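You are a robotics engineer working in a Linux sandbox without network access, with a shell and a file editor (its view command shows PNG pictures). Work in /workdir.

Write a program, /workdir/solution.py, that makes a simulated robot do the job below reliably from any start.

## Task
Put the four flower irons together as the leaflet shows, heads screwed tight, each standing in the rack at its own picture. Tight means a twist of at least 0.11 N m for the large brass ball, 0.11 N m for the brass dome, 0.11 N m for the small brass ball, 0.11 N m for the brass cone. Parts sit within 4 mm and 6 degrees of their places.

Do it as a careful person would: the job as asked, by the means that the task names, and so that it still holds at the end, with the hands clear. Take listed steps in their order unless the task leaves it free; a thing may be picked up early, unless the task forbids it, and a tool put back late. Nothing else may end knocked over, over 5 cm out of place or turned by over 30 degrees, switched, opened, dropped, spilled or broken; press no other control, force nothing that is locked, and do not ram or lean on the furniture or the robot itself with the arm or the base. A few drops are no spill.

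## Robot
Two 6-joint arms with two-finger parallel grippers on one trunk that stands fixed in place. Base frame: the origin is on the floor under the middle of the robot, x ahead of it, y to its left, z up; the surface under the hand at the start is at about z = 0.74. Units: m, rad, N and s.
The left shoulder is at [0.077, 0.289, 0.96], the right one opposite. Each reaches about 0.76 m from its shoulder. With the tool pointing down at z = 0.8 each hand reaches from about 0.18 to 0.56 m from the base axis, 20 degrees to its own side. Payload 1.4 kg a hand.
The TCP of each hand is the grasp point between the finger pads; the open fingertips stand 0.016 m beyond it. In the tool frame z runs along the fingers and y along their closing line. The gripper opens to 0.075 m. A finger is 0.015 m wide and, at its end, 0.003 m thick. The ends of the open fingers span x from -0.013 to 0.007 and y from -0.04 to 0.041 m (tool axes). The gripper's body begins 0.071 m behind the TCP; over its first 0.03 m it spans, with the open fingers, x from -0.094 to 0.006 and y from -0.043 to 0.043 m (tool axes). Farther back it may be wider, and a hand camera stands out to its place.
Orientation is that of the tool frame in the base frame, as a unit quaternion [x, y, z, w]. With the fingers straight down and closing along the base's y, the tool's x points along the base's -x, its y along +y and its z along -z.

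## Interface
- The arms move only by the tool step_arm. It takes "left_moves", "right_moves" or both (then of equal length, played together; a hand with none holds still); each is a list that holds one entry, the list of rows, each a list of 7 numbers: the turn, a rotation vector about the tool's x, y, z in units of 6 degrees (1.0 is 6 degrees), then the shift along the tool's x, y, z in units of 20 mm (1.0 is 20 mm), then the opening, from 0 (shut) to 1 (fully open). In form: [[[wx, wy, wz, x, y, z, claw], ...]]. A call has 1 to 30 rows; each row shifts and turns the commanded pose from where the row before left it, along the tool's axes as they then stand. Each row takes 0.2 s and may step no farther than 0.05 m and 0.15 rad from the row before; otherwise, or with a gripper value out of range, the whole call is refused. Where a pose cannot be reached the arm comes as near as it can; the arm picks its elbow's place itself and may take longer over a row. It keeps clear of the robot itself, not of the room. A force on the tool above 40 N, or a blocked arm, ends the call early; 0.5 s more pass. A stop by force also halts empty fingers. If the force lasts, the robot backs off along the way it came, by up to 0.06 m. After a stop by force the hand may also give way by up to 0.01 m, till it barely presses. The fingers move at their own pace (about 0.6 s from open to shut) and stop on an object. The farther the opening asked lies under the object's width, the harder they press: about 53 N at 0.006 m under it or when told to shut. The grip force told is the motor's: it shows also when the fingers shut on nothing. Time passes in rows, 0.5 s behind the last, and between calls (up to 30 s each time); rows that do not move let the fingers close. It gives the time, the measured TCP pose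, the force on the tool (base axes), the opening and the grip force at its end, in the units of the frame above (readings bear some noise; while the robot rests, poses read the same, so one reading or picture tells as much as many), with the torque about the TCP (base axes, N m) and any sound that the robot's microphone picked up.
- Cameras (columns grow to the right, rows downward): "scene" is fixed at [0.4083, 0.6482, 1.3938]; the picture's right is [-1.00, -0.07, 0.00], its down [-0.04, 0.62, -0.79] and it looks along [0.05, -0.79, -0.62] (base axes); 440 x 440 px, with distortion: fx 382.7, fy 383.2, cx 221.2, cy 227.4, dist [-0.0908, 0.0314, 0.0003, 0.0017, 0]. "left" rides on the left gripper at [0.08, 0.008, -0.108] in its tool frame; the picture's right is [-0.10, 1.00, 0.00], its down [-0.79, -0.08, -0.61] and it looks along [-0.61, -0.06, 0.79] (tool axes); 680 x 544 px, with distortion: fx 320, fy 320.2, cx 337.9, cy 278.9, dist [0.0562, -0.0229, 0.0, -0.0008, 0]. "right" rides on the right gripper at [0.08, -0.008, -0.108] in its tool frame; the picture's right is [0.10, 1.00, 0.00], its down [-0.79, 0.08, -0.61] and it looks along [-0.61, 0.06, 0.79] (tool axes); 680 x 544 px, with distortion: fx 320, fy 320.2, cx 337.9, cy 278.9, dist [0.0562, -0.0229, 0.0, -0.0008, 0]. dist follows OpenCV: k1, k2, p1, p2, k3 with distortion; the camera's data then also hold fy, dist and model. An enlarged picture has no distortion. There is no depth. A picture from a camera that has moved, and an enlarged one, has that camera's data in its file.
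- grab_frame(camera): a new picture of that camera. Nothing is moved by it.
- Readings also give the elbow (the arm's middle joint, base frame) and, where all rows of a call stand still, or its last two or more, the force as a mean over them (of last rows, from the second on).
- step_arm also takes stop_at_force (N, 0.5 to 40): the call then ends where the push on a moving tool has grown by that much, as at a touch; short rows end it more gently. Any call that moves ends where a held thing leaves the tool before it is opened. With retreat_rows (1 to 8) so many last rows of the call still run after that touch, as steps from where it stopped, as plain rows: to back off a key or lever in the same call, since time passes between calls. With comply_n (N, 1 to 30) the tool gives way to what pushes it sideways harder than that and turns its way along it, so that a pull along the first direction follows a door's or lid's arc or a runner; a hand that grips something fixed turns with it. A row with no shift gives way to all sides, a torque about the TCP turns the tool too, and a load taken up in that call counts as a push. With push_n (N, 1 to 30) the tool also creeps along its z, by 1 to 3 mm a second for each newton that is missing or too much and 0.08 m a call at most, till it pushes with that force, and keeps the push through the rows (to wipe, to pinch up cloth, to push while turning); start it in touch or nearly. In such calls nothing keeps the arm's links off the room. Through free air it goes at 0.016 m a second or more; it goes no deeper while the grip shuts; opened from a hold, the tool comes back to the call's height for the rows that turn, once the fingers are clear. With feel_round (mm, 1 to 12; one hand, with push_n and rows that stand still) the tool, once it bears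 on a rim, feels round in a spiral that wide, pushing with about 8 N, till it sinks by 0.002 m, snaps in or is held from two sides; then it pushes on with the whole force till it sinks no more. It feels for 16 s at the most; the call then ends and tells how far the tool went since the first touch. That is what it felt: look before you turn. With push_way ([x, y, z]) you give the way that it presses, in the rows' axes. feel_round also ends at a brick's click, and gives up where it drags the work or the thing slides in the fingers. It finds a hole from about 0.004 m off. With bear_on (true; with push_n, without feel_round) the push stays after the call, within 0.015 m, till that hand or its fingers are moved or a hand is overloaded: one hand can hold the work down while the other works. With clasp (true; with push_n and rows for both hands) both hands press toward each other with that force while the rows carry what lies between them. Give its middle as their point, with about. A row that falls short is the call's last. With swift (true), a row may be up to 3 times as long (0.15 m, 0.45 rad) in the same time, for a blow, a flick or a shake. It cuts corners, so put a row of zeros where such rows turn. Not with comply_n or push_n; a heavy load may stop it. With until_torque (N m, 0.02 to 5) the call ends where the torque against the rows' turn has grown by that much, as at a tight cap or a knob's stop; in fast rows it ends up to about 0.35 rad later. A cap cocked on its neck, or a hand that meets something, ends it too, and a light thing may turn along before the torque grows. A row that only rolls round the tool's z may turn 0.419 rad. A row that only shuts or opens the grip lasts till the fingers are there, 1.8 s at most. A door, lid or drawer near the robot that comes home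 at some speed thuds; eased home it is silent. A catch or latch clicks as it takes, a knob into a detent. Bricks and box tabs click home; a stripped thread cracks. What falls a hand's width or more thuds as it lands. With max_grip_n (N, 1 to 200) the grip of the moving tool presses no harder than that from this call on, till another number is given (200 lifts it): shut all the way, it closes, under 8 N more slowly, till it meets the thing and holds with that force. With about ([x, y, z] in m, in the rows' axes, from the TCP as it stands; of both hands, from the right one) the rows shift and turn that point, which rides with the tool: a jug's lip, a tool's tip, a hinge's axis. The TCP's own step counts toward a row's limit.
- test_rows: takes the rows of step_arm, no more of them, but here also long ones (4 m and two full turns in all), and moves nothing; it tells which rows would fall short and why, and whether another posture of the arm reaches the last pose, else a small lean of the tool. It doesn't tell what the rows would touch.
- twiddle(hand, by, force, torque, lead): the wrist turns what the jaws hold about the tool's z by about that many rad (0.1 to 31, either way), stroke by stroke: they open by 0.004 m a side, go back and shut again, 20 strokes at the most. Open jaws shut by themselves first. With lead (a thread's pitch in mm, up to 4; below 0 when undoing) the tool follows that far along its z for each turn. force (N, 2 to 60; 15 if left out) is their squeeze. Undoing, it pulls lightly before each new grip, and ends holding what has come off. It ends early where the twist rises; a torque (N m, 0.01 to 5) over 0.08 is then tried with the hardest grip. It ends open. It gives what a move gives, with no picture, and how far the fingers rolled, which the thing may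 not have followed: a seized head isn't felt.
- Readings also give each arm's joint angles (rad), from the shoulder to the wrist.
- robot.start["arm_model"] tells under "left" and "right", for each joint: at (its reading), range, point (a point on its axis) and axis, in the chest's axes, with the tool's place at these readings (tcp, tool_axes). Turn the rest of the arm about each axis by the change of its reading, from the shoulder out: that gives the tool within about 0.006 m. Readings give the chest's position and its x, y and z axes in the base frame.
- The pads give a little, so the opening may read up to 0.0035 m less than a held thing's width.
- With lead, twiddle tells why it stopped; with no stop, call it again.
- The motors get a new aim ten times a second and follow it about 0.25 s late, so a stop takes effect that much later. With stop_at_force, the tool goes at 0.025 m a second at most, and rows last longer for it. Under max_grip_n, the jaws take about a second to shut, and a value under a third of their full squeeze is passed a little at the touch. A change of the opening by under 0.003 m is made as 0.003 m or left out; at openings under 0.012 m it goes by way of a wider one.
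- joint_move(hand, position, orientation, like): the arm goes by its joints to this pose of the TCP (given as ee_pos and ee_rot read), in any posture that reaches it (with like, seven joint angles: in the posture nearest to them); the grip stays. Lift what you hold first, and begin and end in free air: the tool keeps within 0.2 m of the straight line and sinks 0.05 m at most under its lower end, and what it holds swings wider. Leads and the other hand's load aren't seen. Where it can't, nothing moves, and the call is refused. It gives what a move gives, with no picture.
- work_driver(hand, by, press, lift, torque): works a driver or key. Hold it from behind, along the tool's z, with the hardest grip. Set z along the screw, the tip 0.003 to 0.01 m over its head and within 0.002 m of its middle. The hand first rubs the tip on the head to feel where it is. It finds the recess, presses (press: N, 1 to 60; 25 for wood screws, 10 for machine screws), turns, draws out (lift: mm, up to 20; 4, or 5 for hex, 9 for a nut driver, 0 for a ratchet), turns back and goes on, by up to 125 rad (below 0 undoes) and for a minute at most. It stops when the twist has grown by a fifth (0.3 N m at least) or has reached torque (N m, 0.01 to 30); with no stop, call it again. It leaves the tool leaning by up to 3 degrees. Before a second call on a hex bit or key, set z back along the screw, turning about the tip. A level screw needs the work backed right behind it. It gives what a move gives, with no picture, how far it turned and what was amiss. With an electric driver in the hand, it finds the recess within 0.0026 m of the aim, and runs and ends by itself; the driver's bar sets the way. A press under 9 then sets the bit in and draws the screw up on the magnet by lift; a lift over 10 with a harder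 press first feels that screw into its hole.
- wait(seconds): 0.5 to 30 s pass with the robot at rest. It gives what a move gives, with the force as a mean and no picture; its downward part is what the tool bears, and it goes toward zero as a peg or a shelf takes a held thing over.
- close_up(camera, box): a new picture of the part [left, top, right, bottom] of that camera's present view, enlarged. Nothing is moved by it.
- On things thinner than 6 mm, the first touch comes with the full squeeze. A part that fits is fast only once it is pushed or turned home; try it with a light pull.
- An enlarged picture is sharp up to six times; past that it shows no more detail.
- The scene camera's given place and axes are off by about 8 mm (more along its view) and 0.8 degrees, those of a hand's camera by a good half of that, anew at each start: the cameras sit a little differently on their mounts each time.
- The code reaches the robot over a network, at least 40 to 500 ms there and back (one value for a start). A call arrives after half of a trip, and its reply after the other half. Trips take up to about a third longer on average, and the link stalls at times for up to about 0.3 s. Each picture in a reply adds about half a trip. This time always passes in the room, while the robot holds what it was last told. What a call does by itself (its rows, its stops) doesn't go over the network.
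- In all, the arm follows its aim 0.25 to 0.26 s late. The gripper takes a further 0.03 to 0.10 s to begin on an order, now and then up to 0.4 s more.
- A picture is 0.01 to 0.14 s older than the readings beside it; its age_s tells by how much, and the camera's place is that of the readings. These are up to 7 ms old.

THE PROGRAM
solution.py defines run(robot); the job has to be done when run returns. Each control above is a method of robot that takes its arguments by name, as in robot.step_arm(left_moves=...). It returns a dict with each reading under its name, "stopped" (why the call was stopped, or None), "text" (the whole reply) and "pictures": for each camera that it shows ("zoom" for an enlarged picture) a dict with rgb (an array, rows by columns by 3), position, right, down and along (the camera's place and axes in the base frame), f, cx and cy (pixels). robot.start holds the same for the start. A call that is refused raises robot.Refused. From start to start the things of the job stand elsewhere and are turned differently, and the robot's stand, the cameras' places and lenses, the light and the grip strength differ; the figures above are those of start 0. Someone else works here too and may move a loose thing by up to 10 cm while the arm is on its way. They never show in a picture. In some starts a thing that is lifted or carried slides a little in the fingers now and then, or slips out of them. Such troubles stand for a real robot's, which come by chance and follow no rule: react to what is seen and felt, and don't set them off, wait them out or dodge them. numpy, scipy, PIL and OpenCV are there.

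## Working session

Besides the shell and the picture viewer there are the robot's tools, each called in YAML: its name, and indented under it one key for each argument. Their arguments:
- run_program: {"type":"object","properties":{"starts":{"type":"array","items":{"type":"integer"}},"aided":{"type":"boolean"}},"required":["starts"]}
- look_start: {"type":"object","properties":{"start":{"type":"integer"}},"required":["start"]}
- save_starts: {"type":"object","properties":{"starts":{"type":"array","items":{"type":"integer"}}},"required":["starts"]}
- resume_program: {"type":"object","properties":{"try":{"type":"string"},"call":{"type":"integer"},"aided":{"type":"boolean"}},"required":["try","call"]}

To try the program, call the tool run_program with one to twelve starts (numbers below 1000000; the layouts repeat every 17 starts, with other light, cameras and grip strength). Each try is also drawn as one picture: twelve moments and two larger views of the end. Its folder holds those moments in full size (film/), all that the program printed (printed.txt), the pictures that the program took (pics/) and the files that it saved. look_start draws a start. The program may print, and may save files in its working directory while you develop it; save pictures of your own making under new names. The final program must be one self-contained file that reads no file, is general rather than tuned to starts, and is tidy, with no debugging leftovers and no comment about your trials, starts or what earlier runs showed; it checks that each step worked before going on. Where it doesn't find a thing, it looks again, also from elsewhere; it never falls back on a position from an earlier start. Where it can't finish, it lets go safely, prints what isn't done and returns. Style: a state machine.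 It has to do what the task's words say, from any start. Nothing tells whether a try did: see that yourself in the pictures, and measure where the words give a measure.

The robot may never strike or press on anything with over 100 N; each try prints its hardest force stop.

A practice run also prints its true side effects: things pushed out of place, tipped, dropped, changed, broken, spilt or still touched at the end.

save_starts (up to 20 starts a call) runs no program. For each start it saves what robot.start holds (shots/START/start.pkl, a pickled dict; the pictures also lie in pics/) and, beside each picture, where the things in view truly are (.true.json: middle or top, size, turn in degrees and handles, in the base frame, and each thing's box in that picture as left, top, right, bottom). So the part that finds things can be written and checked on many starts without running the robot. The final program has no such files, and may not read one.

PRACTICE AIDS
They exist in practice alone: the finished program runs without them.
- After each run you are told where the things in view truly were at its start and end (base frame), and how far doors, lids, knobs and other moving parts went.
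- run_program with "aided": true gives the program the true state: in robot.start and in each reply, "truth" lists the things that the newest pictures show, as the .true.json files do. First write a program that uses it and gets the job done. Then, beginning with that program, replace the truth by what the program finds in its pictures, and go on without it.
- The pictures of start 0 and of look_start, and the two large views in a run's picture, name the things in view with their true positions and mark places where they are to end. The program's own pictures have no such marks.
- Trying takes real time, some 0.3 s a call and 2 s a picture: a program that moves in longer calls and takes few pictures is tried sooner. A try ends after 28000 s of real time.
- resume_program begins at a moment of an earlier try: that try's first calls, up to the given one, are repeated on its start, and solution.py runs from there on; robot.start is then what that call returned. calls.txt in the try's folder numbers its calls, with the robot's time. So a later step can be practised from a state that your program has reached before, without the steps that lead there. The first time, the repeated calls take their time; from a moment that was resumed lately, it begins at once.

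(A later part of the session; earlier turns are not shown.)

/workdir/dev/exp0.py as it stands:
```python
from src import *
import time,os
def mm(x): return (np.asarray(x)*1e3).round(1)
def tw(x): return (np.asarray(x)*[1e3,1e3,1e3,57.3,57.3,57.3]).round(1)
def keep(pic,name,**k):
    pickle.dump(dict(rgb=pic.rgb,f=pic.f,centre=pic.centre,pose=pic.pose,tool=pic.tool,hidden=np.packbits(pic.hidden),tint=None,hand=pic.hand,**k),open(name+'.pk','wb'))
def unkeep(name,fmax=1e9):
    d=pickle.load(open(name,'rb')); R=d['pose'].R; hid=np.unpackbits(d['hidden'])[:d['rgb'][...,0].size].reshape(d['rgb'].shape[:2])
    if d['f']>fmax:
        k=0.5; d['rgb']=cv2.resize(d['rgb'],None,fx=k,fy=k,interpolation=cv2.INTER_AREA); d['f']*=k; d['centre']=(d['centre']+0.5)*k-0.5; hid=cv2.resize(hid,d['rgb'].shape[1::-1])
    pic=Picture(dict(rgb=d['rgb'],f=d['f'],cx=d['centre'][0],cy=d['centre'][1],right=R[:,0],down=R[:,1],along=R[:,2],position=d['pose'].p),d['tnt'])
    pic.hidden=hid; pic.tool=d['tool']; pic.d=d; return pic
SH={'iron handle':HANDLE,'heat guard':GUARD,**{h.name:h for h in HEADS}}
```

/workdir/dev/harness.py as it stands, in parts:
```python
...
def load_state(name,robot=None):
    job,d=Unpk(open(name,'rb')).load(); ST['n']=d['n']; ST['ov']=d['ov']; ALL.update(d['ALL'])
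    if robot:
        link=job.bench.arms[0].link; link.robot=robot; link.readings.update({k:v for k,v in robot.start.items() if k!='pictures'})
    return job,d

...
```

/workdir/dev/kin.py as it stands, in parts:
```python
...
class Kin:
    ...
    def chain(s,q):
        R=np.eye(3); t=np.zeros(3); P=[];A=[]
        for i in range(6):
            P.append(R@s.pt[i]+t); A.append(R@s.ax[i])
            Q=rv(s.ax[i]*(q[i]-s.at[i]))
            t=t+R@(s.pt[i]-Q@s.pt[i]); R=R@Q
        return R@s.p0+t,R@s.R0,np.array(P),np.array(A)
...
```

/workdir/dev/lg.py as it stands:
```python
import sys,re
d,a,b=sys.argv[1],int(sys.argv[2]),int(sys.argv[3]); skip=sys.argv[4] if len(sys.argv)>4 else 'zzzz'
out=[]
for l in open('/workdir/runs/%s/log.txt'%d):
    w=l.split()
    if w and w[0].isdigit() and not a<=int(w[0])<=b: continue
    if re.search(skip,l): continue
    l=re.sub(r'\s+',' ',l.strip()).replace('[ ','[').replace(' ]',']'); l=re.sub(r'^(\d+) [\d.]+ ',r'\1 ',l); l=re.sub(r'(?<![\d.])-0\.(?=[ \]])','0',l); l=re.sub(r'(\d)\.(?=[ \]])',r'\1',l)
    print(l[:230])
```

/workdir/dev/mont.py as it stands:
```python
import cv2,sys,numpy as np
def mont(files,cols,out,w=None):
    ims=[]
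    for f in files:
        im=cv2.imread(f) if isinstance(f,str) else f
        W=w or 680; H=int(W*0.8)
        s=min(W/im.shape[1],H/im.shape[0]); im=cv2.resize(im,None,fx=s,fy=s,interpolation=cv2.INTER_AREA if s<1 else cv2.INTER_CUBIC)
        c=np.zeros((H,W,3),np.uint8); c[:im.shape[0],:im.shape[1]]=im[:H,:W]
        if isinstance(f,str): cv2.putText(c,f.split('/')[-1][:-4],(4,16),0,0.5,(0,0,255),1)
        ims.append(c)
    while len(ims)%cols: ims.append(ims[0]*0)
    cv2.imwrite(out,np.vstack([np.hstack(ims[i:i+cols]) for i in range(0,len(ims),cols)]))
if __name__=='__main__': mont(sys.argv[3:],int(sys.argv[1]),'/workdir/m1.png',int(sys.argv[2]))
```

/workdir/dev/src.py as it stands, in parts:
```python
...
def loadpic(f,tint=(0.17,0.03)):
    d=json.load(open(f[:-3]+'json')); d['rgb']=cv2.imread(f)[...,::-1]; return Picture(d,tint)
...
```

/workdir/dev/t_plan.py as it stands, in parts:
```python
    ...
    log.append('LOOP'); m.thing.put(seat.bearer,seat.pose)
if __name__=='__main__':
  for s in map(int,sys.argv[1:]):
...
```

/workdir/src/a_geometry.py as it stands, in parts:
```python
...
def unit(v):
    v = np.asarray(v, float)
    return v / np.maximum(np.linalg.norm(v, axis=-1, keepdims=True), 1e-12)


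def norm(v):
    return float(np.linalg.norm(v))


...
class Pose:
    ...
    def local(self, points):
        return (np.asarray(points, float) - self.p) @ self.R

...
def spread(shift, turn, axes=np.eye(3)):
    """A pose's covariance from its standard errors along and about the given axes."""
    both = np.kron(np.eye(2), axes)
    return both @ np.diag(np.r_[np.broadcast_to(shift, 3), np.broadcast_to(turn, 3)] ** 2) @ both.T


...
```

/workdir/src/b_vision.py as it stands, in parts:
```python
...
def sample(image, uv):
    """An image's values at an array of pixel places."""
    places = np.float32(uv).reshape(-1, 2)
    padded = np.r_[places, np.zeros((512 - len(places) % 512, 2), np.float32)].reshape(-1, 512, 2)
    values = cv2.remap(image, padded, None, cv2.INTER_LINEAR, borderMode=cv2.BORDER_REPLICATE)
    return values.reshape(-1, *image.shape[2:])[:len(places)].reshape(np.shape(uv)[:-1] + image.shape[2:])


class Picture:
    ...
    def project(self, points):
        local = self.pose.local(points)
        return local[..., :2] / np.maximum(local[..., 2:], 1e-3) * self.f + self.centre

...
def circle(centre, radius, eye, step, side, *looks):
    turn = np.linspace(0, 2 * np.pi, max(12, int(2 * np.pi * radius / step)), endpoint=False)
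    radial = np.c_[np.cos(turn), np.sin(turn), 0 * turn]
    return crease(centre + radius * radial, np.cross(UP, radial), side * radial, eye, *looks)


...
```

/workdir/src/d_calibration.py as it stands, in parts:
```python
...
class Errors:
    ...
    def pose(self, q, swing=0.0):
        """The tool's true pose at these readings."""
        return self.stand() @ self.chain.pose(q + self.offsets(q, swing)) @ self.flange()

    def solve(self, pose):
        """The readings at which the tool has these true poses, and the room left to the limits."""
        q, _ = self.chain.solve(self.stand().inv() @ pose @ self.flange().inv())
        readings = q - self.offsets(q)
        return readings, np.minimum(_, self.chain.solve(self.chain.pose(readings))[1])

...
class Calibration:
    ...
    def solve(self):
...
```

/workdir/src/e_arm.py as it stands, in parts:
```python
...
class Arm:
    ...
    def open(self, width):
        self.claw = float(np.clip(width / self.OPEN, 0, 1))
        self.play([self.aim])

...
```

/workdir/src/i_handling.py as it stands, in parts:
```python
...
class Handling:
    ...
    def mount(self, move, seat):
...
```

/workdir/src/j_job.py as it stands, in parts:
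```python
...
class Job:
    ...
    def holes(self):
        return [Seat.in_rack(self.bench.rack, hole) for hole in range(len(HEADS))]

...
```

View /workdir/runs/027_start0/film.png

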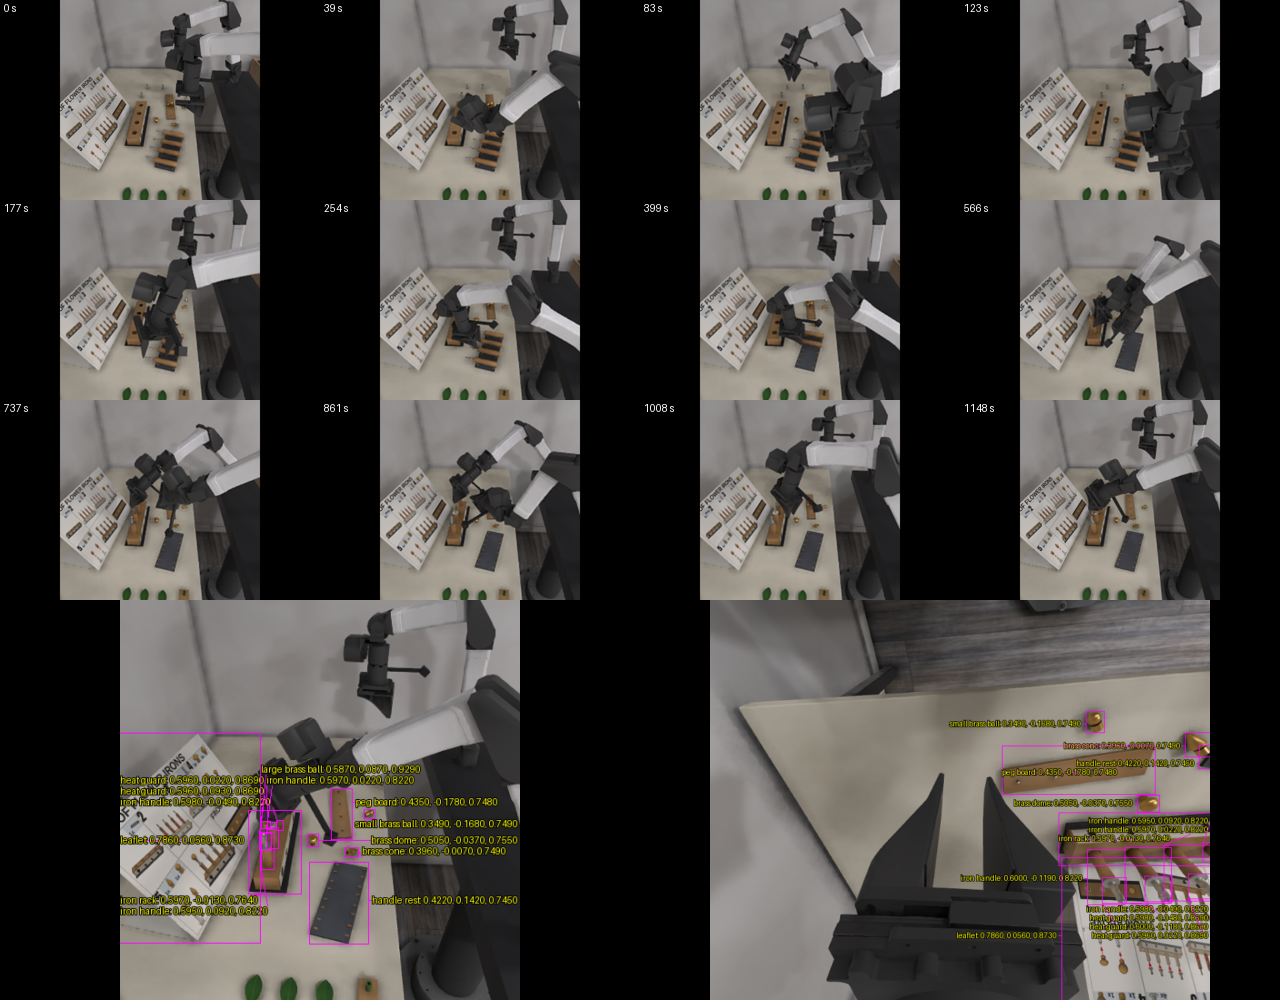

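```bash
cd /workdir; python3 dev/lg.py 027_start0 351 492 '>|sweep . . to \[2[89]' | cut -c1-170 | grep -v "^4[3-5][0-9] fit" | head -190
```

```text
351 sweep r 2 to [291.5 -359.3 987.8] miss [-1.6 -0.6 2.2 0 -0.2 0]
351 plan guard for the large brass ball left cost 1.7 guard mid [331.3 -240.6 756.6] tilt 0 head 30 tool [330.1 -238.4 767.7] tilt 40 az -60 place None
351 STATE pick | guard for the large brass ball | real 565
353 sweep l 1 to [321.9 -220.1 799.8] miss [-0.2 -3.6 -1.5 -0.3 -0.2 -0.1]
354 fit#310 l guard sup 0.95 seen 1.00 [-0.1 -1.9 1.4 0.1 0.1 0]
354 fit#311 l guard sup 0.94 seen 1.00 [1.8 -3.6 -3 0 0.3 0]
355 glide l want [8.4 -21.1 -31.3 -0.2 -0.2 1.5] miss [0.3 -0.8 -0.6 0 -0.1 0.2] F [-2.3 4 1.7]
356 shut l 30 got 27.9 F [0.9 -1.9 1] T [0 0.03 0.01] w 10.6
357 glide l want [0 0 22 0 0 0] miss [0.3 -1.5 2.5 -0.5 -0.1 -0.1] F [4.4 -8.7 -2.6]
358 fit#312 l guard sup 0.94 seen 0.75 [-1 0.8 1.3 -0.4 -0.3 0]
358 in hand foot [15.8 -0.4 22.5] slant 39.5 side -0.0
358 STATE place | guard for the large brass ball | real 574
358 leaving left cost 1.3 guard mid [331.1 -241.2 777.1] tilt 0 head -96 tool [589.9 89.1 878.9] tilt 39 az -20 place None
359 sweep l 2 to [587.6 87.5 941.5] miss [2.4 1.7 -0.6 -0.4 -0.2 0.3]
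360 fit#313 l guard sup 0.96 seen 0.73 [-0.4 0.3 0.6 0.1 -0.1 0]
360 in hand foot [15.8 -0.2 21.8] slant 39.4 side -0.2
361 sweep r 1 to [480.3 11.5 941.8] miss [-2.1 4.5 -1 0.3 -0.1 0.7]
362 fit#314 l guard sup 0.95 seen 0.73 [0 -0.1 -0.2 -0.1 0 0]
362 in hand foot [15.8 -0.3 21.9] slant 39.4 side -0.1
362 fit#315 l handle sup 0.63 seen 0.67 [1.6 0.9 1.3 -0.6 -0.4 0]
363 fit#316 r guard sup 0.88 seen 0.61 [-0.2 1.4 0.1 0.3 0.1 0]
363 fit#317 r handle sup 0.64 seen 0.67 [-0.2 1.7 0.5 0.4 0.2 0]
363 MEASURE [-3.7 -2.6 22.9] sd [0.1 0.1 0.1] tilt [-0.6 -0.1] true mid-axis [-3 -2] z 932.0 tilt 0 base tilt 0
364 nudge l want [3.7 2.6 -11 0 0 0] got [2.1 1.4 -10.1 -0.3 -0.2 0.1] F [1 -1.6 1.6]
365 fit#318 l guard sup 0.95 seen 0.73 [0 -0.2 0.1 0.1 -0.1 0]
365 in hand foot [15.7 -0.4 21.9] slant 39.4 side -0.2
365 fit#319 l handle sup 0.76 seen 0.67 [0.2 1.6 2.5 -0.3 0.7 0]
366 fit#320 r guard sup 0.90 seen 0.60 [-0.2 1.4 0.1 0.1 0.1 0]
366 fit#321 r handle sup 0.63 seen 0.66 [-0.3 1.5 0.5 0.3 0.2 0]
366 MEASURE [-1.5 -1.6 12.6] sd [0.1 0.1 0.1] tilt [-0.3 0.2] true mid-axis [-1 -1] z 922.0 tilt 0 base tilt 0
367 nudge l want [1.5 1.6 -6.6 0 0 0] got [2 2.3 -6.8 -0.1 0 0.1] F [-5.9 1.6 -0.2]
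368 fit#322 l guard sup 0.96 seen 0.72 [0.1 0.2 0.2 0 0 0]
368 in hand foot [15.5 -0.2 21.8] slant 39.4 side -0.2
368 fit#323 l handle sup 0.69 seen 0.60 [0.3 1.3 2.7 -0.1 0.3 0]
369 fit#324 r guard sup 0.92 seen 0.59 [-0.2 1.6 -0.1 0.2 0.1 0]
369 fit#325 r handle sup 0.63 seen 0.66 [-0.2 1.5 0.5 0.3 0.2 0]
369 MEASURE [0.7 1.4 6] sd [0.1 0.1 0.1] tilt [-0.3 0.2] true mid-axis [1 2] z 915.0 tilt 0 base tilt 0
370 nudge l want [-0.7 -1.4 -2 0 0 0] got [0 0.4 -1.9 0.1 0.2 0.2] F [-5.4 1.6 -0.9]
371 fit#326 l guard sup 0.90 seen 0.72 [0.1 0.1 -0.4 0 0 0]
371 in hand foot [15.7 -0.1 22.2] slant 39.3 side -0.2
371 fit#327 l handle sup 0.63 seen 0.56 [0.4 1.7 2.3 0.1 0.2 0]
372 fit#328 r guard sup 0.92 seen 0.60 [-0.3 1.2 0.2 0.1 0.2 0]
372 fit#329 r handle sup 0.55 seen 0.59 [-0.7 0.3 3 -0.2 0.2 0]
372 MEASURE [0.9 1.6 2.2] sd [0.1 0.1 0.2] tilt [-0.3 0] true mid-axis [1 2] z 913.0 tilt 0 base tilt 0
373 glide l want [0 0 9.8 0 0 0] miss [2.1 -1.1 2.5 -0.2 -0.6 -0.2] F [-2.3 0.5 -1.5]
374 fit#330 l guard sup 0.95 seen 0.74 [0 -0.4 0.4 0.1 0 0]
374 in hand foot [15.4 -0.4 21.9] slant 39.3 side -0.2
374 fit#331 l handle sup 0.69 seen 0.65 [1.1 1.2 2.1 -0.4 0.1 0]
375 fit#332 r guard sup 0.91 seen 0.59 [-0.6 1.3 -0.2 0.1 0.1 0]
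375 fit#333 r handle sup 0.62 seen 0.67 [-0.5 1.4 0.3 0.2 0.3 0]
375 MEASURE [-1.9 2.4 11.7] sd [0.1 0.1 0.1] tilt [-0.6 -0.6] true mid-axis [-1 3] z 920.0 tilt 1 base tilt 0
376 nudge l want [1.9 -2.4 -5.7 0 0 0] got [1.9 -1.8 -5.8 0.1 0 -0.1] F [-12.6 4.5 -3]
377 fit#334 l guard sup 0.97 seen 0.72 [0.3 0.8 0.5 -0.2 0.1 0]
377 in hand foot [15.1 0.3 21.5] slant 39.4 side -0.0
377 fit#335 l handle sup 0.69 seen 0.59 [1.1 1.1 2.4 -0.3 0.5 0]
378 fit#336 r guard sup 0.94 seen 0.58 [-0.4 1.6 -0.3 0.3 0 0]
378 fit#337 r handle sup 0.55 seen 0.66 [-0.5 1.2 0.6 0.2 0.1 0]
378 MEASURE [0.4 1.2 6.2] sd [0.1 0.1 0.1] tilt [-0.5 -0.6] true mid-axis [1 2] z 915.0 tilt 1 base tilt 0
379 nudge l want [-0.4 -1.2 -2 0 0 0] got [0.6 -0.8 -2.9 -0.1 -0.3 -0.1] F [5.1 -1.2 1.8]
380 fit#338 l guard sup 0.93 seen 0.73 [-0.5 -0.8 -1 0.1 0 0]
380 in hand foot [15.9 -0.6 22.2] slant 39.4 side -0.1
380 fit#339 l handle sup 0.73 seen 0.57 [0.3 0.8 2.4 -0.4 0.5 0]
381 fit#340 r guard sup 0.93 seen 0.55 [-0.4 2 -0.1 0.1 0.1 0]
381 fit#341 r handle sup 0.70 seen 0.60 [-1 0.2 3 -0.4 0 0]
381 MEASURE [1 -0.1 0.4] sd [0.1 0.1 0.2] tilt [-0.5 -0.4] true mid-axis [1 1] z 911.0 tilt 0 base tilt 0
382 nudge l want [-1 0.1 -9.4 0 0 0] got [-0.5 -0.5 -4.8 0 0 -0.1] F [2.3 -0.3 0.6]
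383 fit#342 l guard sup 0.98 seen 0.73 [0.3 0.4 0.2 -0.1 0 0]
383 in hand foot [15.7 -0.2 22.1] slant 39.5 side -0.0
383 fit#343 l handle sup 0.74 seen 0.55 [0.4 0.9 2.5 -0.4 0.5 0]
384 fit#344 r guard sup 0.91 seen 0.54 [-0.3 2 -0.3 0.1 0.1 0]
384 fit#345 r handle sup 0.69 seen 0.57 [-0.9 0.4 2.9 -0.3 0.1 0]
384 MEASURE [0.7 -0.3 -4.1] sd [0.1 0.1 0.2] tilt [-0.4 -0.5] true mid-axis [1 1] z 907.0 tilt 0 base tilt 0
385 nudge l want [0 0 -35.9 0 0 0] got [-0.7 -0.2 -36.7 -0.2 -0.3 0] F [-0.1 -0.1 1.3]
388 glide l want [-15.6 5.2 30.9 0 0 0] miss [0.7 -1.6 3.9 -0.2 -0.4 -0.3] F [1.9 -0.7 -0.5]
389 fit#346 l guard sup 0.95 seen 0.94 [0.5 1.1 1.2 0 -0.1 0]
389 fit#347 l handle sup 0.93 seen 0.39 [0.2 1 0.6 0.2 0.4 0]
390 fit#348 r guard sup 0.97 seen 0.82 [0.4 2.7 0.2 0 0.2 0]
390 fit#349 r handle sup 0.90 seen 0.38 [-0.3 1.4 0.1 -0.1 0.4 0]
390 MEASURE [-0.2 0.4 -39.5] sd [0.1 0.1 0.1] tilt [0 -0.1] true mid-axis [0 1] z 869.0 tilt 0 base tilt 0
390 STATE choose | guard for the large brass ball | real 625
392 sweep r 1 to [293 -358.7 989.5] miss [-3.1 -1.3 0.5 -0.3 0 -0.6]
392 plan guard for the brass dome right cost 1.7 guard mid [485.4 -371.2 756.6] tilt 0 head 5 tool [482.5 -370.4 767.2] tilt 50 az -15 place None
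392 STATE pick | guard for the brass dome | real 629
394 sweep r 1 to [464.9 -366.9 797.1] miss [-2.4 1.9 -1.7 0.1 0.3 0.2]
395 fit#350 r guard sup 0.95 seen 1.00 [-0.5 -0.2 -0.1 0 0 0]
395 fit#351 r guard sup 0.00 seen 0.00 [0 0 0 0 0 0]
395 fit#352 r guard sup 0.00 seen 0.00 [0 0 0 0 0 0]
395 fit#353 r guard sup 0.95 seen 1.00 [4.7 -0.1 -4.5 -0.1 0.3 0]
395 fit#354 r guard sup 0.95 seen 1.00 [13.3 -13.4 -4.5 -0.1 0.3 0]
396 glide r want [16.4 -3.8 -29.8 0.1 0.3 4.7] miss [-1.9 -0.3 -0.2 0 0 0.1] F [-1.9 0.7 1.4]
397 nudge r want [-1.9 -0.3 -0.2 0 0 0.1] got [-0.8 -0.1 -0.5 0.1 0.1 0] F [1.2 0.5 -0.9]
398 shut r 30 got 25.6 F [-4.4 2 1.2] T [0.04 -0.09 -0.08] w 11.0
399 glide r want [0 0 22 0 0 0] miss [-1.1 0.3 1.3 0.2 -0.3 -0.1] F [-1.2 -0.2 -4.5]
400 fit#355 r guard sup 0.85 seen 0.75 [2 -2.3 0.9 0.4 0.1 0]
400 in hand foot [17.4 -1.8 20.3] slant 50.0 side -0.3
400 STATE place | guard for the brass dome | real 638
400 leaving right cost 1.9 guard mid [485.9 -374.1 777.7] tilt 1 head -22 tool [587.7 18 877.9] tilt 50 az 24 place None
401 sweep r 2 to [590.5 13 940.4] miss [-2.8 4.9 -0.5 -0.1 -0.2 0.7]
402 fit#356 r guard sup 0.96 seen 0.73 [-1 1.8 0.6 -0.3 -0.3 0]
402 in hand foot [17 0.2 19.9] slant 49.9 side 0.0
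403 sweep l 1 to [464 88.7 948.4] miss [0.3 -2.2 -2.7 0.1 0 -0.7]
404 fit#357 r guard sup 0.97 seen 0.72 [0 -0.9 -0.7 0.2 0 0]
404 in hand foot [17.8 -0.5 20.1] slant 49.8 side -0.2
404 fit#358 r handle sup 0.72 seen 0.59 [1.9 -1.9 3.2 0.6 0 0]
405 fit#359 l guard sup 0.85 seen 0.63 [1 -2.3 -0.4 -1 -0.1 0]
405 fit#360 l handle sup 0.61 seen 0.62 [-0.4 -1 1 -0.1 0 0]
405 MEASURE [0 -1.4 18.4] sd [0.1 0.1 0.1] tilt [0.7 0.2] true mid-axis [0 -2] z 928.0 tilt 1 base tilt 0
406 nudge r want [0 1.4 -11 0 0 0] got [-0.8 2.6 -11.6 0.2 0 -0.1] F [7.9 3 0.3]
407 fit#361 r guard sup 0.93 seen 0.76 [0.7 -1.7 -0.8 -0.1 0.3 0]
407 in hand foot [18.5 -2.3 20.5] slant 50.1 side -0.2
407 fit#362 r handle sup 0.64 seen 0.61 [0.8 -1.9 2.7 0.5 0.3 0]
408 fit#363 l guard sup 0.84 seen 0.61 [-0.6 -1 -1 -1.1 0.1 0]
408 fit#364 l handle sup 0.64 seen 0.62 [-1.2 0.7 3.6 0.6 0.1 0]
408 MEASURE [-0.2 -0.6 4.2] sd [0.1 0.1 0.1] tilt [0.7 -0.2] true mid-axis [0 -1] z 915.0 tilt 1 base tilt 0
409 nudge r want [0.2 0.6 -13.2 0 0 0] got [-0.4 1.6 -10.5 -0.2 -0.1 0.1] F [-9 -8 -2]
410 fit#365 r guard sup 0.92 seen 0.82 [0.5 -0.2 1 0.3 -0.2 0]
410 in hand foot [17.4 -2.7 20.2] slant 49.8 side -0.4
410 fit#366 r handle sup 0.64 seen 0.55 [0.2 -2.3 2.6 0.3 0.2 0]
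411 fit#367 l guard sup 0.93 seen 0.58 [-1 -0.1 0.4 -0.6 -0.2 0]
411 fit#368 l handle sup 0.65 seen 0.54 [-0.6 -0.2 2.8 0.2 -0.2 0]
411 MEASURE [0.6 0.8 -4] sd [0.1 0.1 0.1] tilt [0.3 0.2] true mid-axis [0 0] z 906.0 tilt 0 base tilt 0
412 nudge r want [0 0 -36 0 0 0] got [7.5 4.9 -12.4 1.8 -2.9 0] F [-0.8 0.1 2.3]
413 nudge r want [0 0 -23.6 0 0 0] got [0.6 0.3 -16.9 0.3 -0.4 -0.1] F [-2.3 -0.5 4.4]
416 glide r want [-19.3 -8.5 27.9 0 0 0] miss [-3 2.2 1.9 0.3 -0.2 0.2] F [5.6 2.7 -0.4]
417 fit#369 l guard sup 0.98 seen 0.68 [-0.7 -1.4 1.3 -0.1 -0.2 0]
417 fit#370 l handle sup 0.96 seen 0.28 [0.5 -2.6 -1.1 -0.2 0.1 0]
418 fit#371 r guard sup 0.92 seen 0.95 [-0.3 -0.1 0.9 0 0 0]
418 fit#372 r handle sup 0.84 seen 0.35 [-0.3 -0.5 0.1 0.1 -0.1 0]
418 MEASURE [-0.7 0.2 -39.1] sd [0.1 0.1 0.1] tilt [0.1 0.1] true mid-axis [0 0] z 869.0 tilt 0 base tilt 0
418 STATE choose | guard for the brass dome | real 675
420 sweep r 2 to [294.2 -360.2 987.1] miss [-4.3 0.3 2.9 0.3 0.1 0.2]
420 plan guard for the small brass ball right cost 1.7 guard mid [615.6 -268.6 755.5] tilt 0 head -71 tool [612.9 -270.2 766.2] tilt 50 az 29 place None
420 STATE pick | guard for the small brass ball | real 680
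422 sweep r 1 to [596.2 -284.1 795.7] miss [-1.4 3.8 -1.4 -0.2 -0.2 1]
423 fit#373 r guard sup 0.85 seen 1.00 [0.4 -0.3 0.7 -0.1 0.2 0]
423 fit#374 r guard sup 0.85 seen 1.00 [11.6 7.1 -4.7 0.1 0.3 0]
424 glide r want [16.3 13.3 -28.5 -0.4 0 -3.6] miss [-1.4 2.7 0.6 0 -0.1 0.2] F [-7.7 -0.8 3.5]
425 nudge r want [-1.4 2.7 0.6 0 -0.1 0.2] got [-0.6 2.1 0 0 -0.3 0.1] F [2.5 -0.5 -1.2]
426 nudge r want [-0.8 0.6 0.7 0 0.2 0.1] got [-1.5 0.6 -1 0 0.3 0.1] F [2.5 -1.1 -1.1]
427 nudge r want [0.7 0 1.7 0 -0.1 0] got [-0.6 0.3 0.3 -0.1 0.2 0] F [-0.8 -0.1 -1.2]
428 nudge r want [1.3 -0.3 1.4 0.1 -0.3 0] got [1.9 0.9 2.7 0.4 -0.3 0.2] F [0.4 0 -2]
429 shut r 30 got 26.8 F [0.2 0.1 0.1] T [0.01 -0.06 -0.07] w 10.8
430 # step_arm ['stopped in row 9 (right hand): the held thing left the tool; the commanded pose is now the measured one']
430 TROUBLE stopped in row 9 (right hand): the held thing left the tool; the commanded pose is now the measured one [('pick', 139), ('lift', 30), ('glide', 139), ('follow
430 STATE recover | guard for the small brass ball | real 690
432 shut r 30 got 7.9 F [0.5 -0.5 0.1] T [-0.02 0.01 -0.02] w 0.0
433 STATE inspect | guard for the small brass ball | real 693
434 sweep r 2 to [555.2 -25.2 953] miss [-1.1 2.1 -4.7 0 0.9 0.2]
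442 sweep r 1 to [498 -173.8 905.9] miss [0.3 -2.6 1.5 0.1 -0.3 -0.5]
444 sweep r 1 to [526.4 -183.6 914.5] miss [1.2 -3.9 0.7 0 -0.3 -0.5]
448 sweep r 1 to [507.6 -17.1 944.8] miss [-0.6 1.7 -3.8 -0.5 0.2 0.3]
450 sweep r 1 to [452.1 -148.7 946.7] miss [-0.5 -3.1 1.2 -0.3 -0.3 -0.5]
451 STATE survey | guard for the small brass ball | real 715
452 sweep r 1 to [568.2 -265.3 937.7] miss [1.4 -1.9 -3.2 0.5 0.2 -0.1]
455 sweep r 1 to [290.7 -359.2 988.9] miss [-0.8 -0.8 1.1 0.3 0.2 0]
455 gauge [-4 0.2 0 0 0 -0.4]
455 CHECK handle mid [591.8 88 822] tilt 0 head 0 err [0.2 0 0] true tilt 0 yaw -76.0
455 CHECK handle mid [592.6 18 822] tilt 0 head 0 err [0.4 0 0] true tilt 0 yaw -100.0
455 CHECK handle mid [594 -122 822] tilt 0 head 0 err [-1.2 1 0] true tilt 0 yaw -140.0
455 CHECK brass dome mid [500.7 -38.8 754.4] tilt 0 head 61 err [0 1.5 -0.6] true tilt 0 yaw 98.0
455 CHECK large brass ball mid [427.8 -182.4 761.5] tilt 74 head -161 err [1 -3.6 -0.5] true tilt 72 yaw 65.0
455 CHECK small brass ball mid [343.3 -168.9 750.1] tilt 85 head -147 err [-0.6 1.3 1.1] true tilt 85 yaw 114.0
455 CHECK brass cone mid [395.8 -13.9 749.3] tilt 109 head -152 err [3.9 -4.3 0.3] true tilt 110 yaw 151.0
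455 CHECK guard mid [591.8 88 868.5] tilt 0 head 0 err [0.2 -1 -0.5] true tilt 0 yaw 49.0
455 CHECK guard mid [592.6 18 868.5] tilt 0 head 0 err [0.4 0 -0.5] true tilt 0 yaw 155.0
455 CHECK handle mid [593.3 -52 822] tilt 0 head 0 err [-0.4 0 0] true tilt 0 yaw -102.0
455 CHECK guard mid [200.3 329.6 752.2] tilt 97 head 89 err [-391.3 240.5 -116.8] true tilt 0 yaw 49.0
455 CHECK guard mid [617.1 -271.3 755.9] tilt 0 head -11 err [-1.1 -1.2 -1.1] true tilt 0 yaw -43.0
455 STATE choose | guard for the small brass ball | real 722
455 plan guard for the small brass ball right cost 1.7 guard mid [617.1 -271.3 755.9] tilt 0 head -11 tool [614.5 -272.8 766.5] tilt 50 az 29 place None
455 STATE pick | guard for the small brass ball | real 723
457 sweep r 1 to [594.9 -287.4 798.1] miss [1.5 4.5 -3.3 0.1 0.1 0.6]
459 glide r want [19.3 15.6 -30.9 0.1 0.1 1.6] miss [1 2.3 -0.6 -0.2 0.1 0.2] F [3.3 -1.3 -2.1]
460 nudge r want [1 2.3 -0.6 -0.2 0.1 0.2] got [0.3 2 -0.8 -0.4 -0.1 0.5] F [-2 -0.5 0.3]
461 shut r 30 got 27.0 F [-1.7 -0.1 1] T [-0.01 0.02 0.03] w 10.6
462 glide r want [0 0 22 0 0 0] miss [0.9 0.8 2.1 0.2 -0.3 0.2] F [1.6 -0.1 -1.5]
463 fit#395 r guard sup 0.95 seen 0.75 [-1 -1 -1.2 0.5 -0.6 0]
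463 in hand foot [20.2 -0.4 20.4] slant 49.4 side -0.1
463 STATE place | guard for the small brass ball | real 734
463 leaving right cost 1.2 guard mid [616.8 -272.1 776.1] tilt 0 head -164 tool [591 -52.6 880.1] tilt 49 az 25 place None
464 sweep r 2 to [588.2 -56.6 943.2] miss [2.8 4 -1.2 0.4 -0.2 -0.1]
465 fit#396 r guard sup 0.95 seen 0.74 [-1 -0.2 0.7 -0.3 0.6 0]
465 in hand foot [20.5 -0.2 19.1] slant 50.0 side -0.1
466 sweep l 1 to [503.4 21.9 933.1] miss [0 -0.5 -1.6 0.1 -0.2 -0.3]
467 fit#397 r guard sup 0.93 seen 0.72 [0.2 -0.1 0.1 0.1 -0.2 0]
467 in hand foot [20.3 -0.4 19.1] slant 49.7 side -0.0
467 fit#398 r handle sup 0.63 seen 0.58 [-0.9 0.5 2.6 -0.2 0.1 0]
468 fit#399 l guard sup 0.95 seen 0.68 [0.4 -3.1 0.3 -0.1 -0.3 0]
468 fit#400 l handle sup 0.58 seen 0.62 [-1.1 -0.1 0.2 -0.1 0.3 0]
468 MEASURE [-3.4 -5.4 23.6] sd [0.1 0.1 0.1] tilt [0.6 -0.3] true mid-axis [-4 -4] z 932.0 tilt 1 base tilt 0
```

```bash
cd /workdir/runs/027_start0; python3 ../../dev/mont.py 3 640 f0325.jpg f0329.jpg f0343.jpg f0356.jpg f0361.jpg f0365.jpg
```

```text
(no output)
```

View /workdir/m1.png

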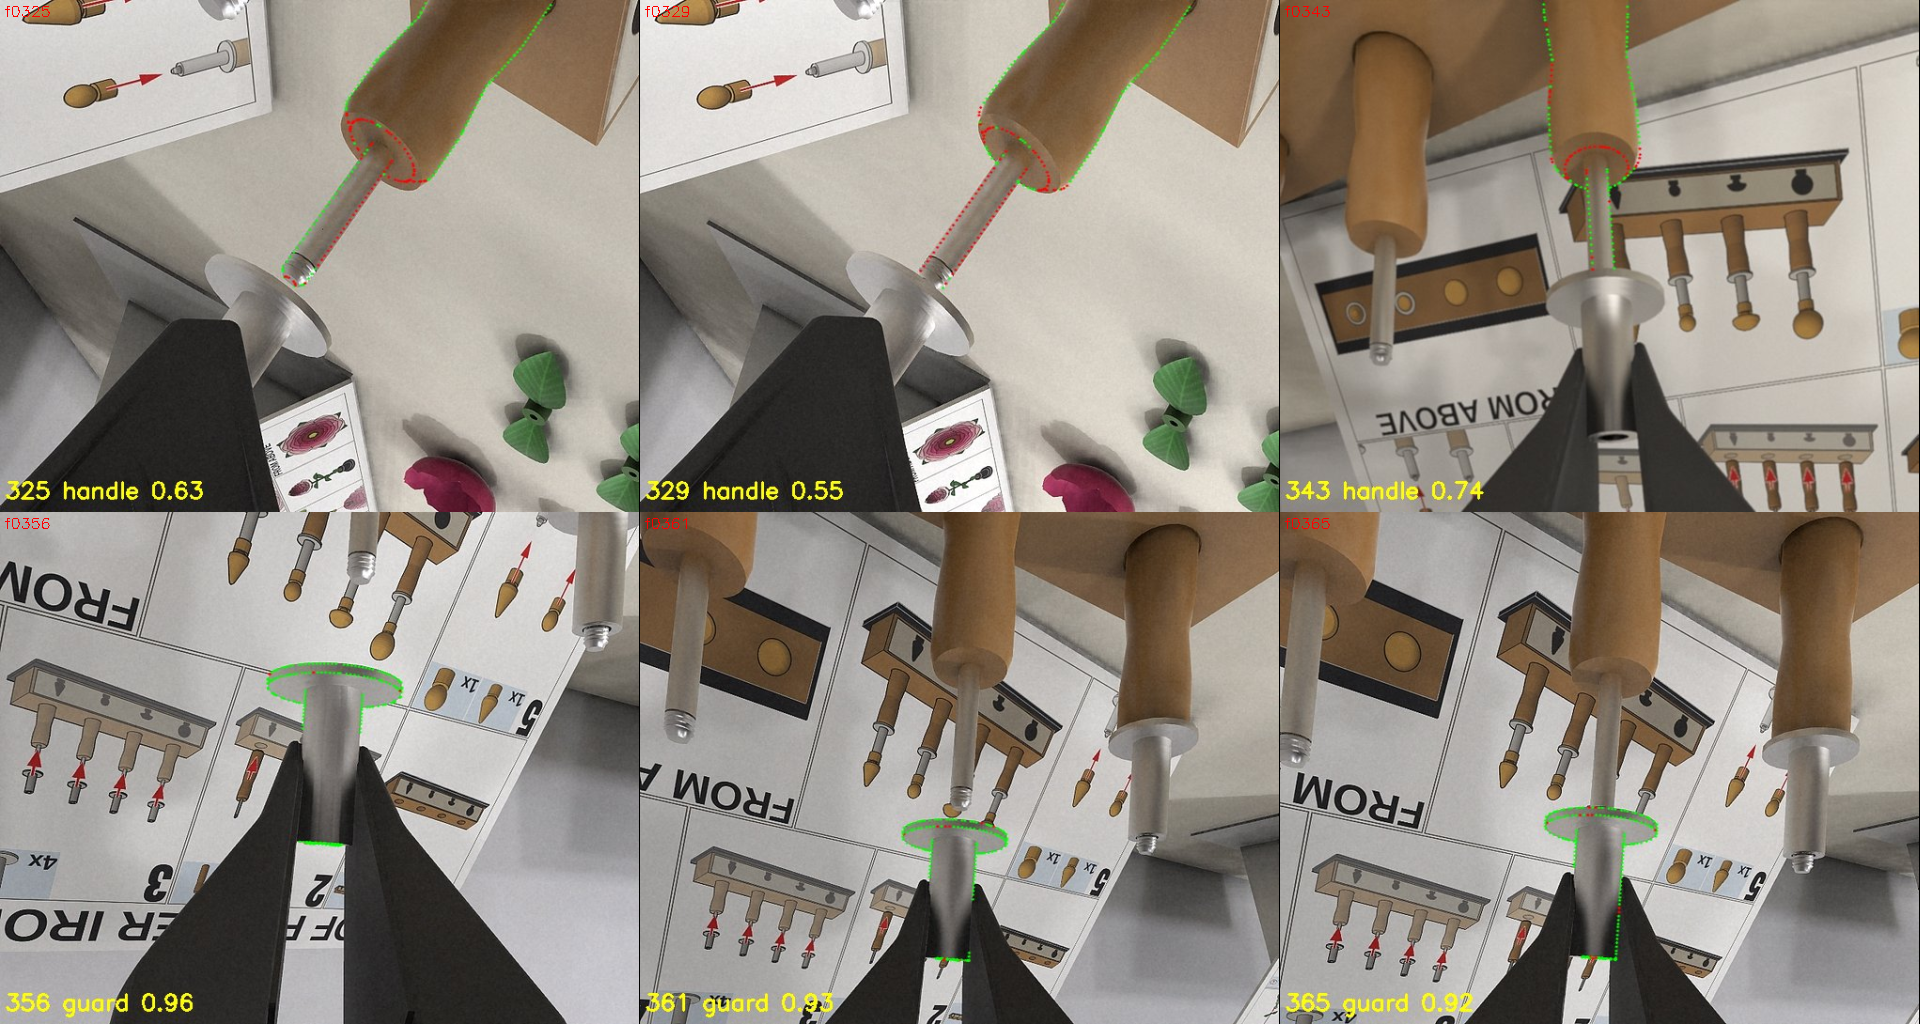

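```bash
cd /workdir/runs/027_start0; ls pics | sed -n '1,6p;200,204p'; cat pics/$(ls pics | grep json | sed -n '200p'); echo; sed -n '404,413p' calls.txt; ls /workdir/runs/027_start0 | grep -v "^f0\|^s0"; grep -rn "close_up\|grab_frame" /workdir/dev/exp.py /workdir/dev/lib.py | head
```

```text
000_left.json
000_left.png
000_right.json
000_right.png
000_scene.json
000_scene.png
160_zoom.png
163_right.json
163_right.png
164_zoom.json
164_zoom.png
{"position": [0.4929, 0.265, 0.9235], "right": [0.7949, -0.4526, 0.404], "down": [-0.58, -0.3714, 0.7251], "along": [-0.1782, -0.8106, -0.5578], "f": 589.6, "cx": 65.8, "cy": 396.4, "age_s": 0.032}
404 722.7 s close_up
405 723.7 s close_up
406 727.0 s step_arm
407 727.5 s close_up
408 728.4 s close_up
409 731.8 s step_arm
410 732.2 s close_up
411 733.2 s close_up
412 736.9 s step_arm
413 739.4 s step_arm
calls.txt
film
film.png
log.txt
pics
printed.txt
solution.py
/workdir/dev/exp.py:13:        if name not in('grab_frame','close_up'):
/workdir/dev/lib.py:64:        r=s.call('grab_frame',camera=c); return r['pictures'][c]
/workdir/dev/lib.py:66:        r=s.call('close_up',camera=c,box=[float(b) for b in box]); return r['pictures']['zoom']
```

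```bash
cd /workdir; cat > dev/t_top.py <<'E'
import sys; sys.path.insert(0,'/workdir/dev')
from harness import *
def pic_of(run,n):
    k=0
    for l in open('/workdir/runs/%s/calls.txt'%run):
        w=l.split()
        if w[-1] in('close_up','grab_frame'): k+=1
        if int(w[0])==n: return glob.glob('/workdir/runs/%s/pics/%03d_*.png'%(run,k))[0]
def picture(run,n,arm):
    p=loadpic(pic_of(run,n),arm.tint); q=arm.chain.solve(p.told@(arm.mount.inv()@arm.lens).inv())[0]
    p.hand,p.joints,p.swing,p.tool=arm.name,q,0,arm.errors.pose(q); p.pose=p.tool@arm.lens; return p
if __name__=='__main__':
    job,_=load_state('runs/027_start0/s0400_place.pkl'); b=job.bench; L,R=b.arms; out=[]
    hs=[s.occupant for s in job.holes()]
    for n,arm,h in((363,R,0),(362,L,0),(404,R,1),(405,L,1),(407,R,0),(402,R,0)):
        p=picture('027_start0',n,arm); T=hs[h]
        F=fit(HANDLE,T.pose,spread([2*MM,2*MM,0.5*MM],0.3*DEG),[p]); P=F.pose; print(n,F.support,mm(P.p-T.pose.p))
        e=P.local(p.pose.p); side=unit(np.cross(UP,e)); print('slope',np.arcsin(unit(e-UP*0.12)[2])/DEG,norm(e-UP*.12))
        S=np.arange(145,80,-0.08)*MM; X=np.arange(-15,15,0.08)*MM
        G=P.at(X[None,:,None]*side+S[:,None,None]*UP); im=np.ascontiguousarray(sample(p.rgb,p.project(G))[...,::-1]); im=np.uint8(np.clip(im*1.3,0,255))
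        for s in range(80,146,5): r=int((145-s)/0.08); cv2.line(im,(0,r),(25,r),(0,0,255)); cv2.putText(im,str(s),(26,r+4),0,0.4,(0,0,255))
        for sg in(1,-1):
            for r_,s_ in zip(HANDLE.r[::3],HANDLE.s[::3]): cv2.circle(im,(int((sg*r_/MM+15)/0.08),int((145-s_/MM)/0.08)),1,(0,255,0),-1)
        out.append(im)
    cv2.imwrite('m1.png',np.hstack(out))
E
python3 dev/t_top.py
```

```text
Traceback (most recent call last):
  File "/workdir/dev/t_top.py", line 16, in <module>
    p=picture('027_start0',n,arm); T=hs[h]
  File "/workdir/dev/t_top.py", line 10, in picture
    p=loadpic(pic_of(run,n),arm.tint); q=arm.chain.solve(p.told@(arm.mount.inv()@arm.lens).inv())[0]
              ~~~~~~^^^^^^^
  File "/workdir/dev/t_top.py", line 8, in pic_of
    if int(w[0])==n: return glob.glob('/workdir/runs/%s/pics/%03d_*.png'%(run,k))[0]
                            ~~~~~~~~~~~~~~~~~~~~~~~~~~~~~~~~~~~~~~~~~~~~~~~~~~~~~^^^
IndexError: list index out of range
```

View /workdir/m1.png

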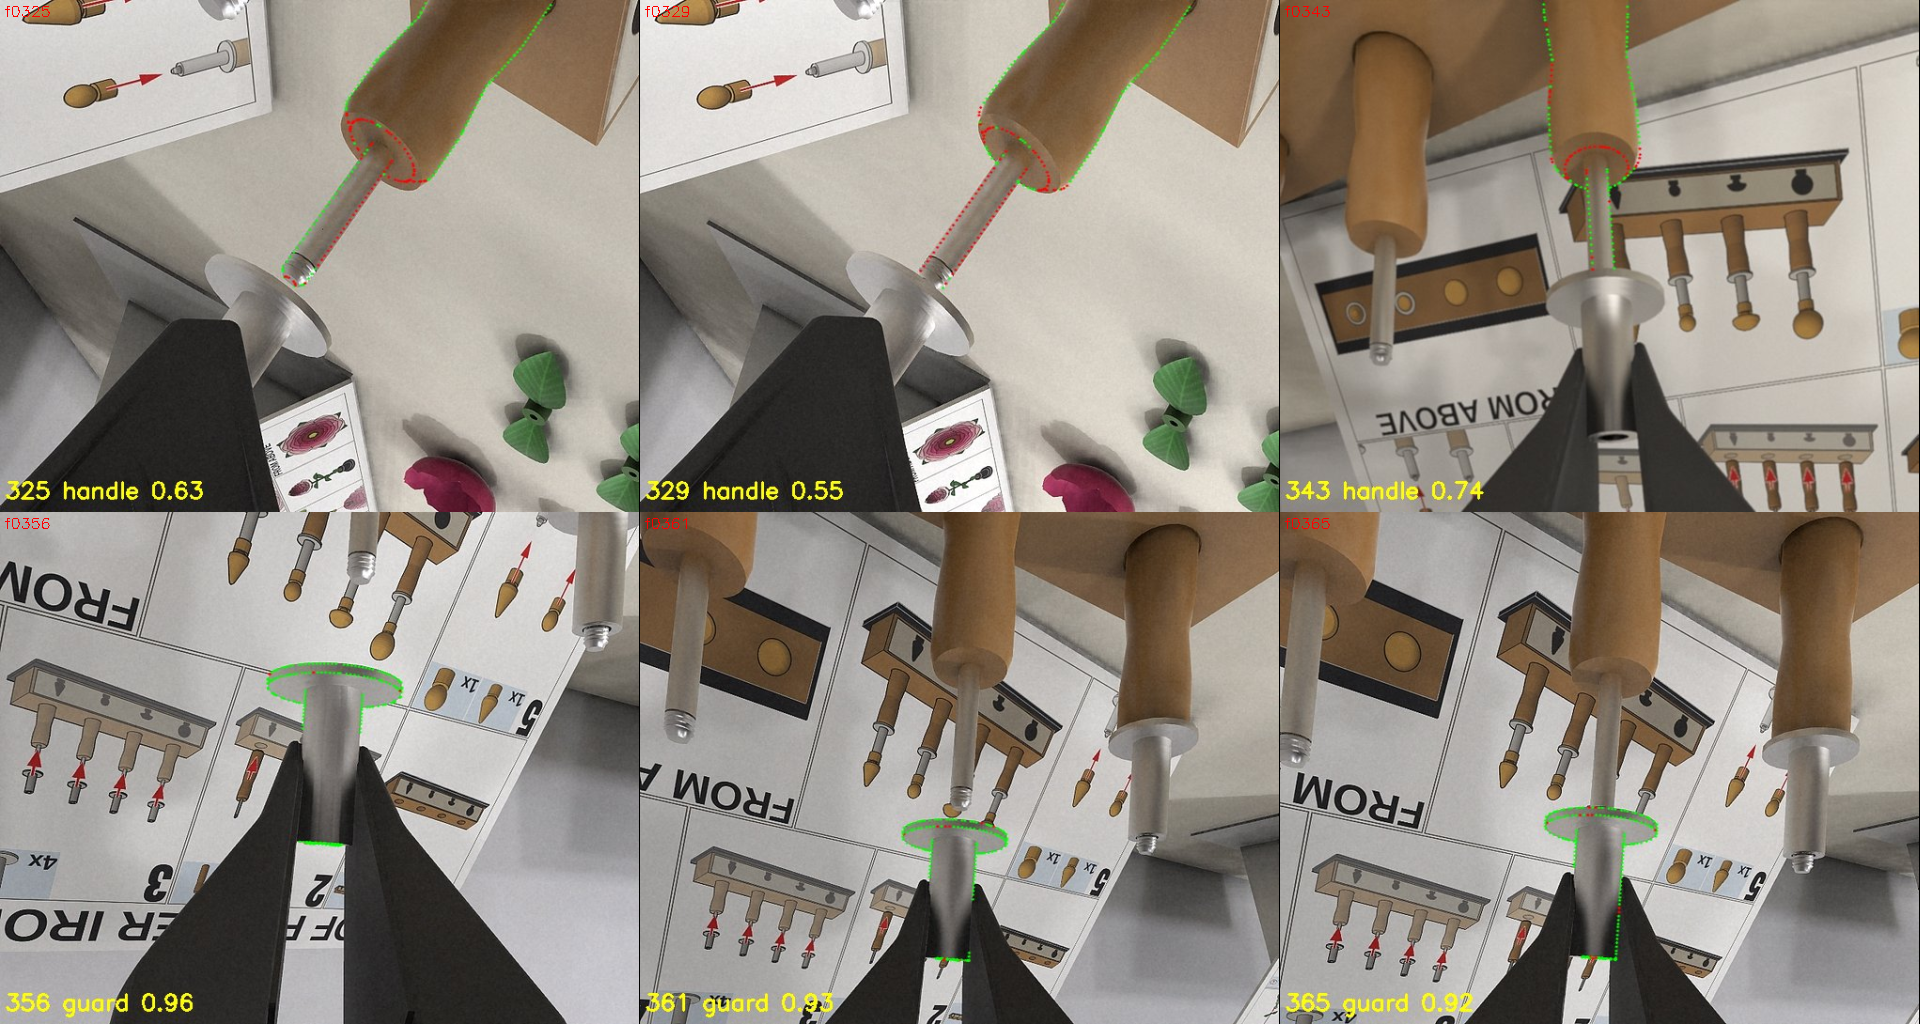

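```bash
cd /workdir/runs/027_start0; ls pics | grep png | wc -l; ls pics | grep png | sed -n '100,112p' | tr '\n' ' '; ls pics | tail -3; grep -c "close_up\|grab" calls.txt; du -sh .
```

```text
370
160_zoom.png 163_right.png 164_zoom.png 165_zoom.png 166_zoom.png 167_zoom.png 171_left.png 172_zoom.png 173_zoom.png 178_zoom.png 183_zoom.png 186_zoom.png 188_zoom.png 696_zoom.png
698_zoom.json
698_zoom.png
367
254M	.
```

```bash
cd /workdir; sed -i "s#return glob.glob('/workdir/runs/%s/pics/%03d_\*.png'%(run,k))\[0\]#return sorted(glob.glob('/workdir/runs/%s/pics/*.png'%run),key=lambda f:int(f.split('/')[-1].split('_')[0]))[k+2]#" dev/t_top.py; python3 dev/t_top.py
```

```text
363 0.6294082486551105 [-1.5  3.3  0.3]
slope 26.52261154141836 0.2502186879135594
362 0.4948939512961508 [2.8 1.5 0.5]
slope 39.244776318288764 0.16639632055988643
404 0.644602048857368 [ 0.6 -0.3  0.2]
slope 28.79626767098591 0.16109888501918956
405 0.5917859365276913 [-0.7 -2.4  0.6]
slope 17.819234172611477 0.2646477217640509
407 0.5967834577828834 [0.8 0.8 0.5]
slope 19.380486930747416 0.196529722082307
402 0.6428571428571429 [-0.7  0.7 -0.2]
slope 23.52820581752499 0.20166630564683252
```

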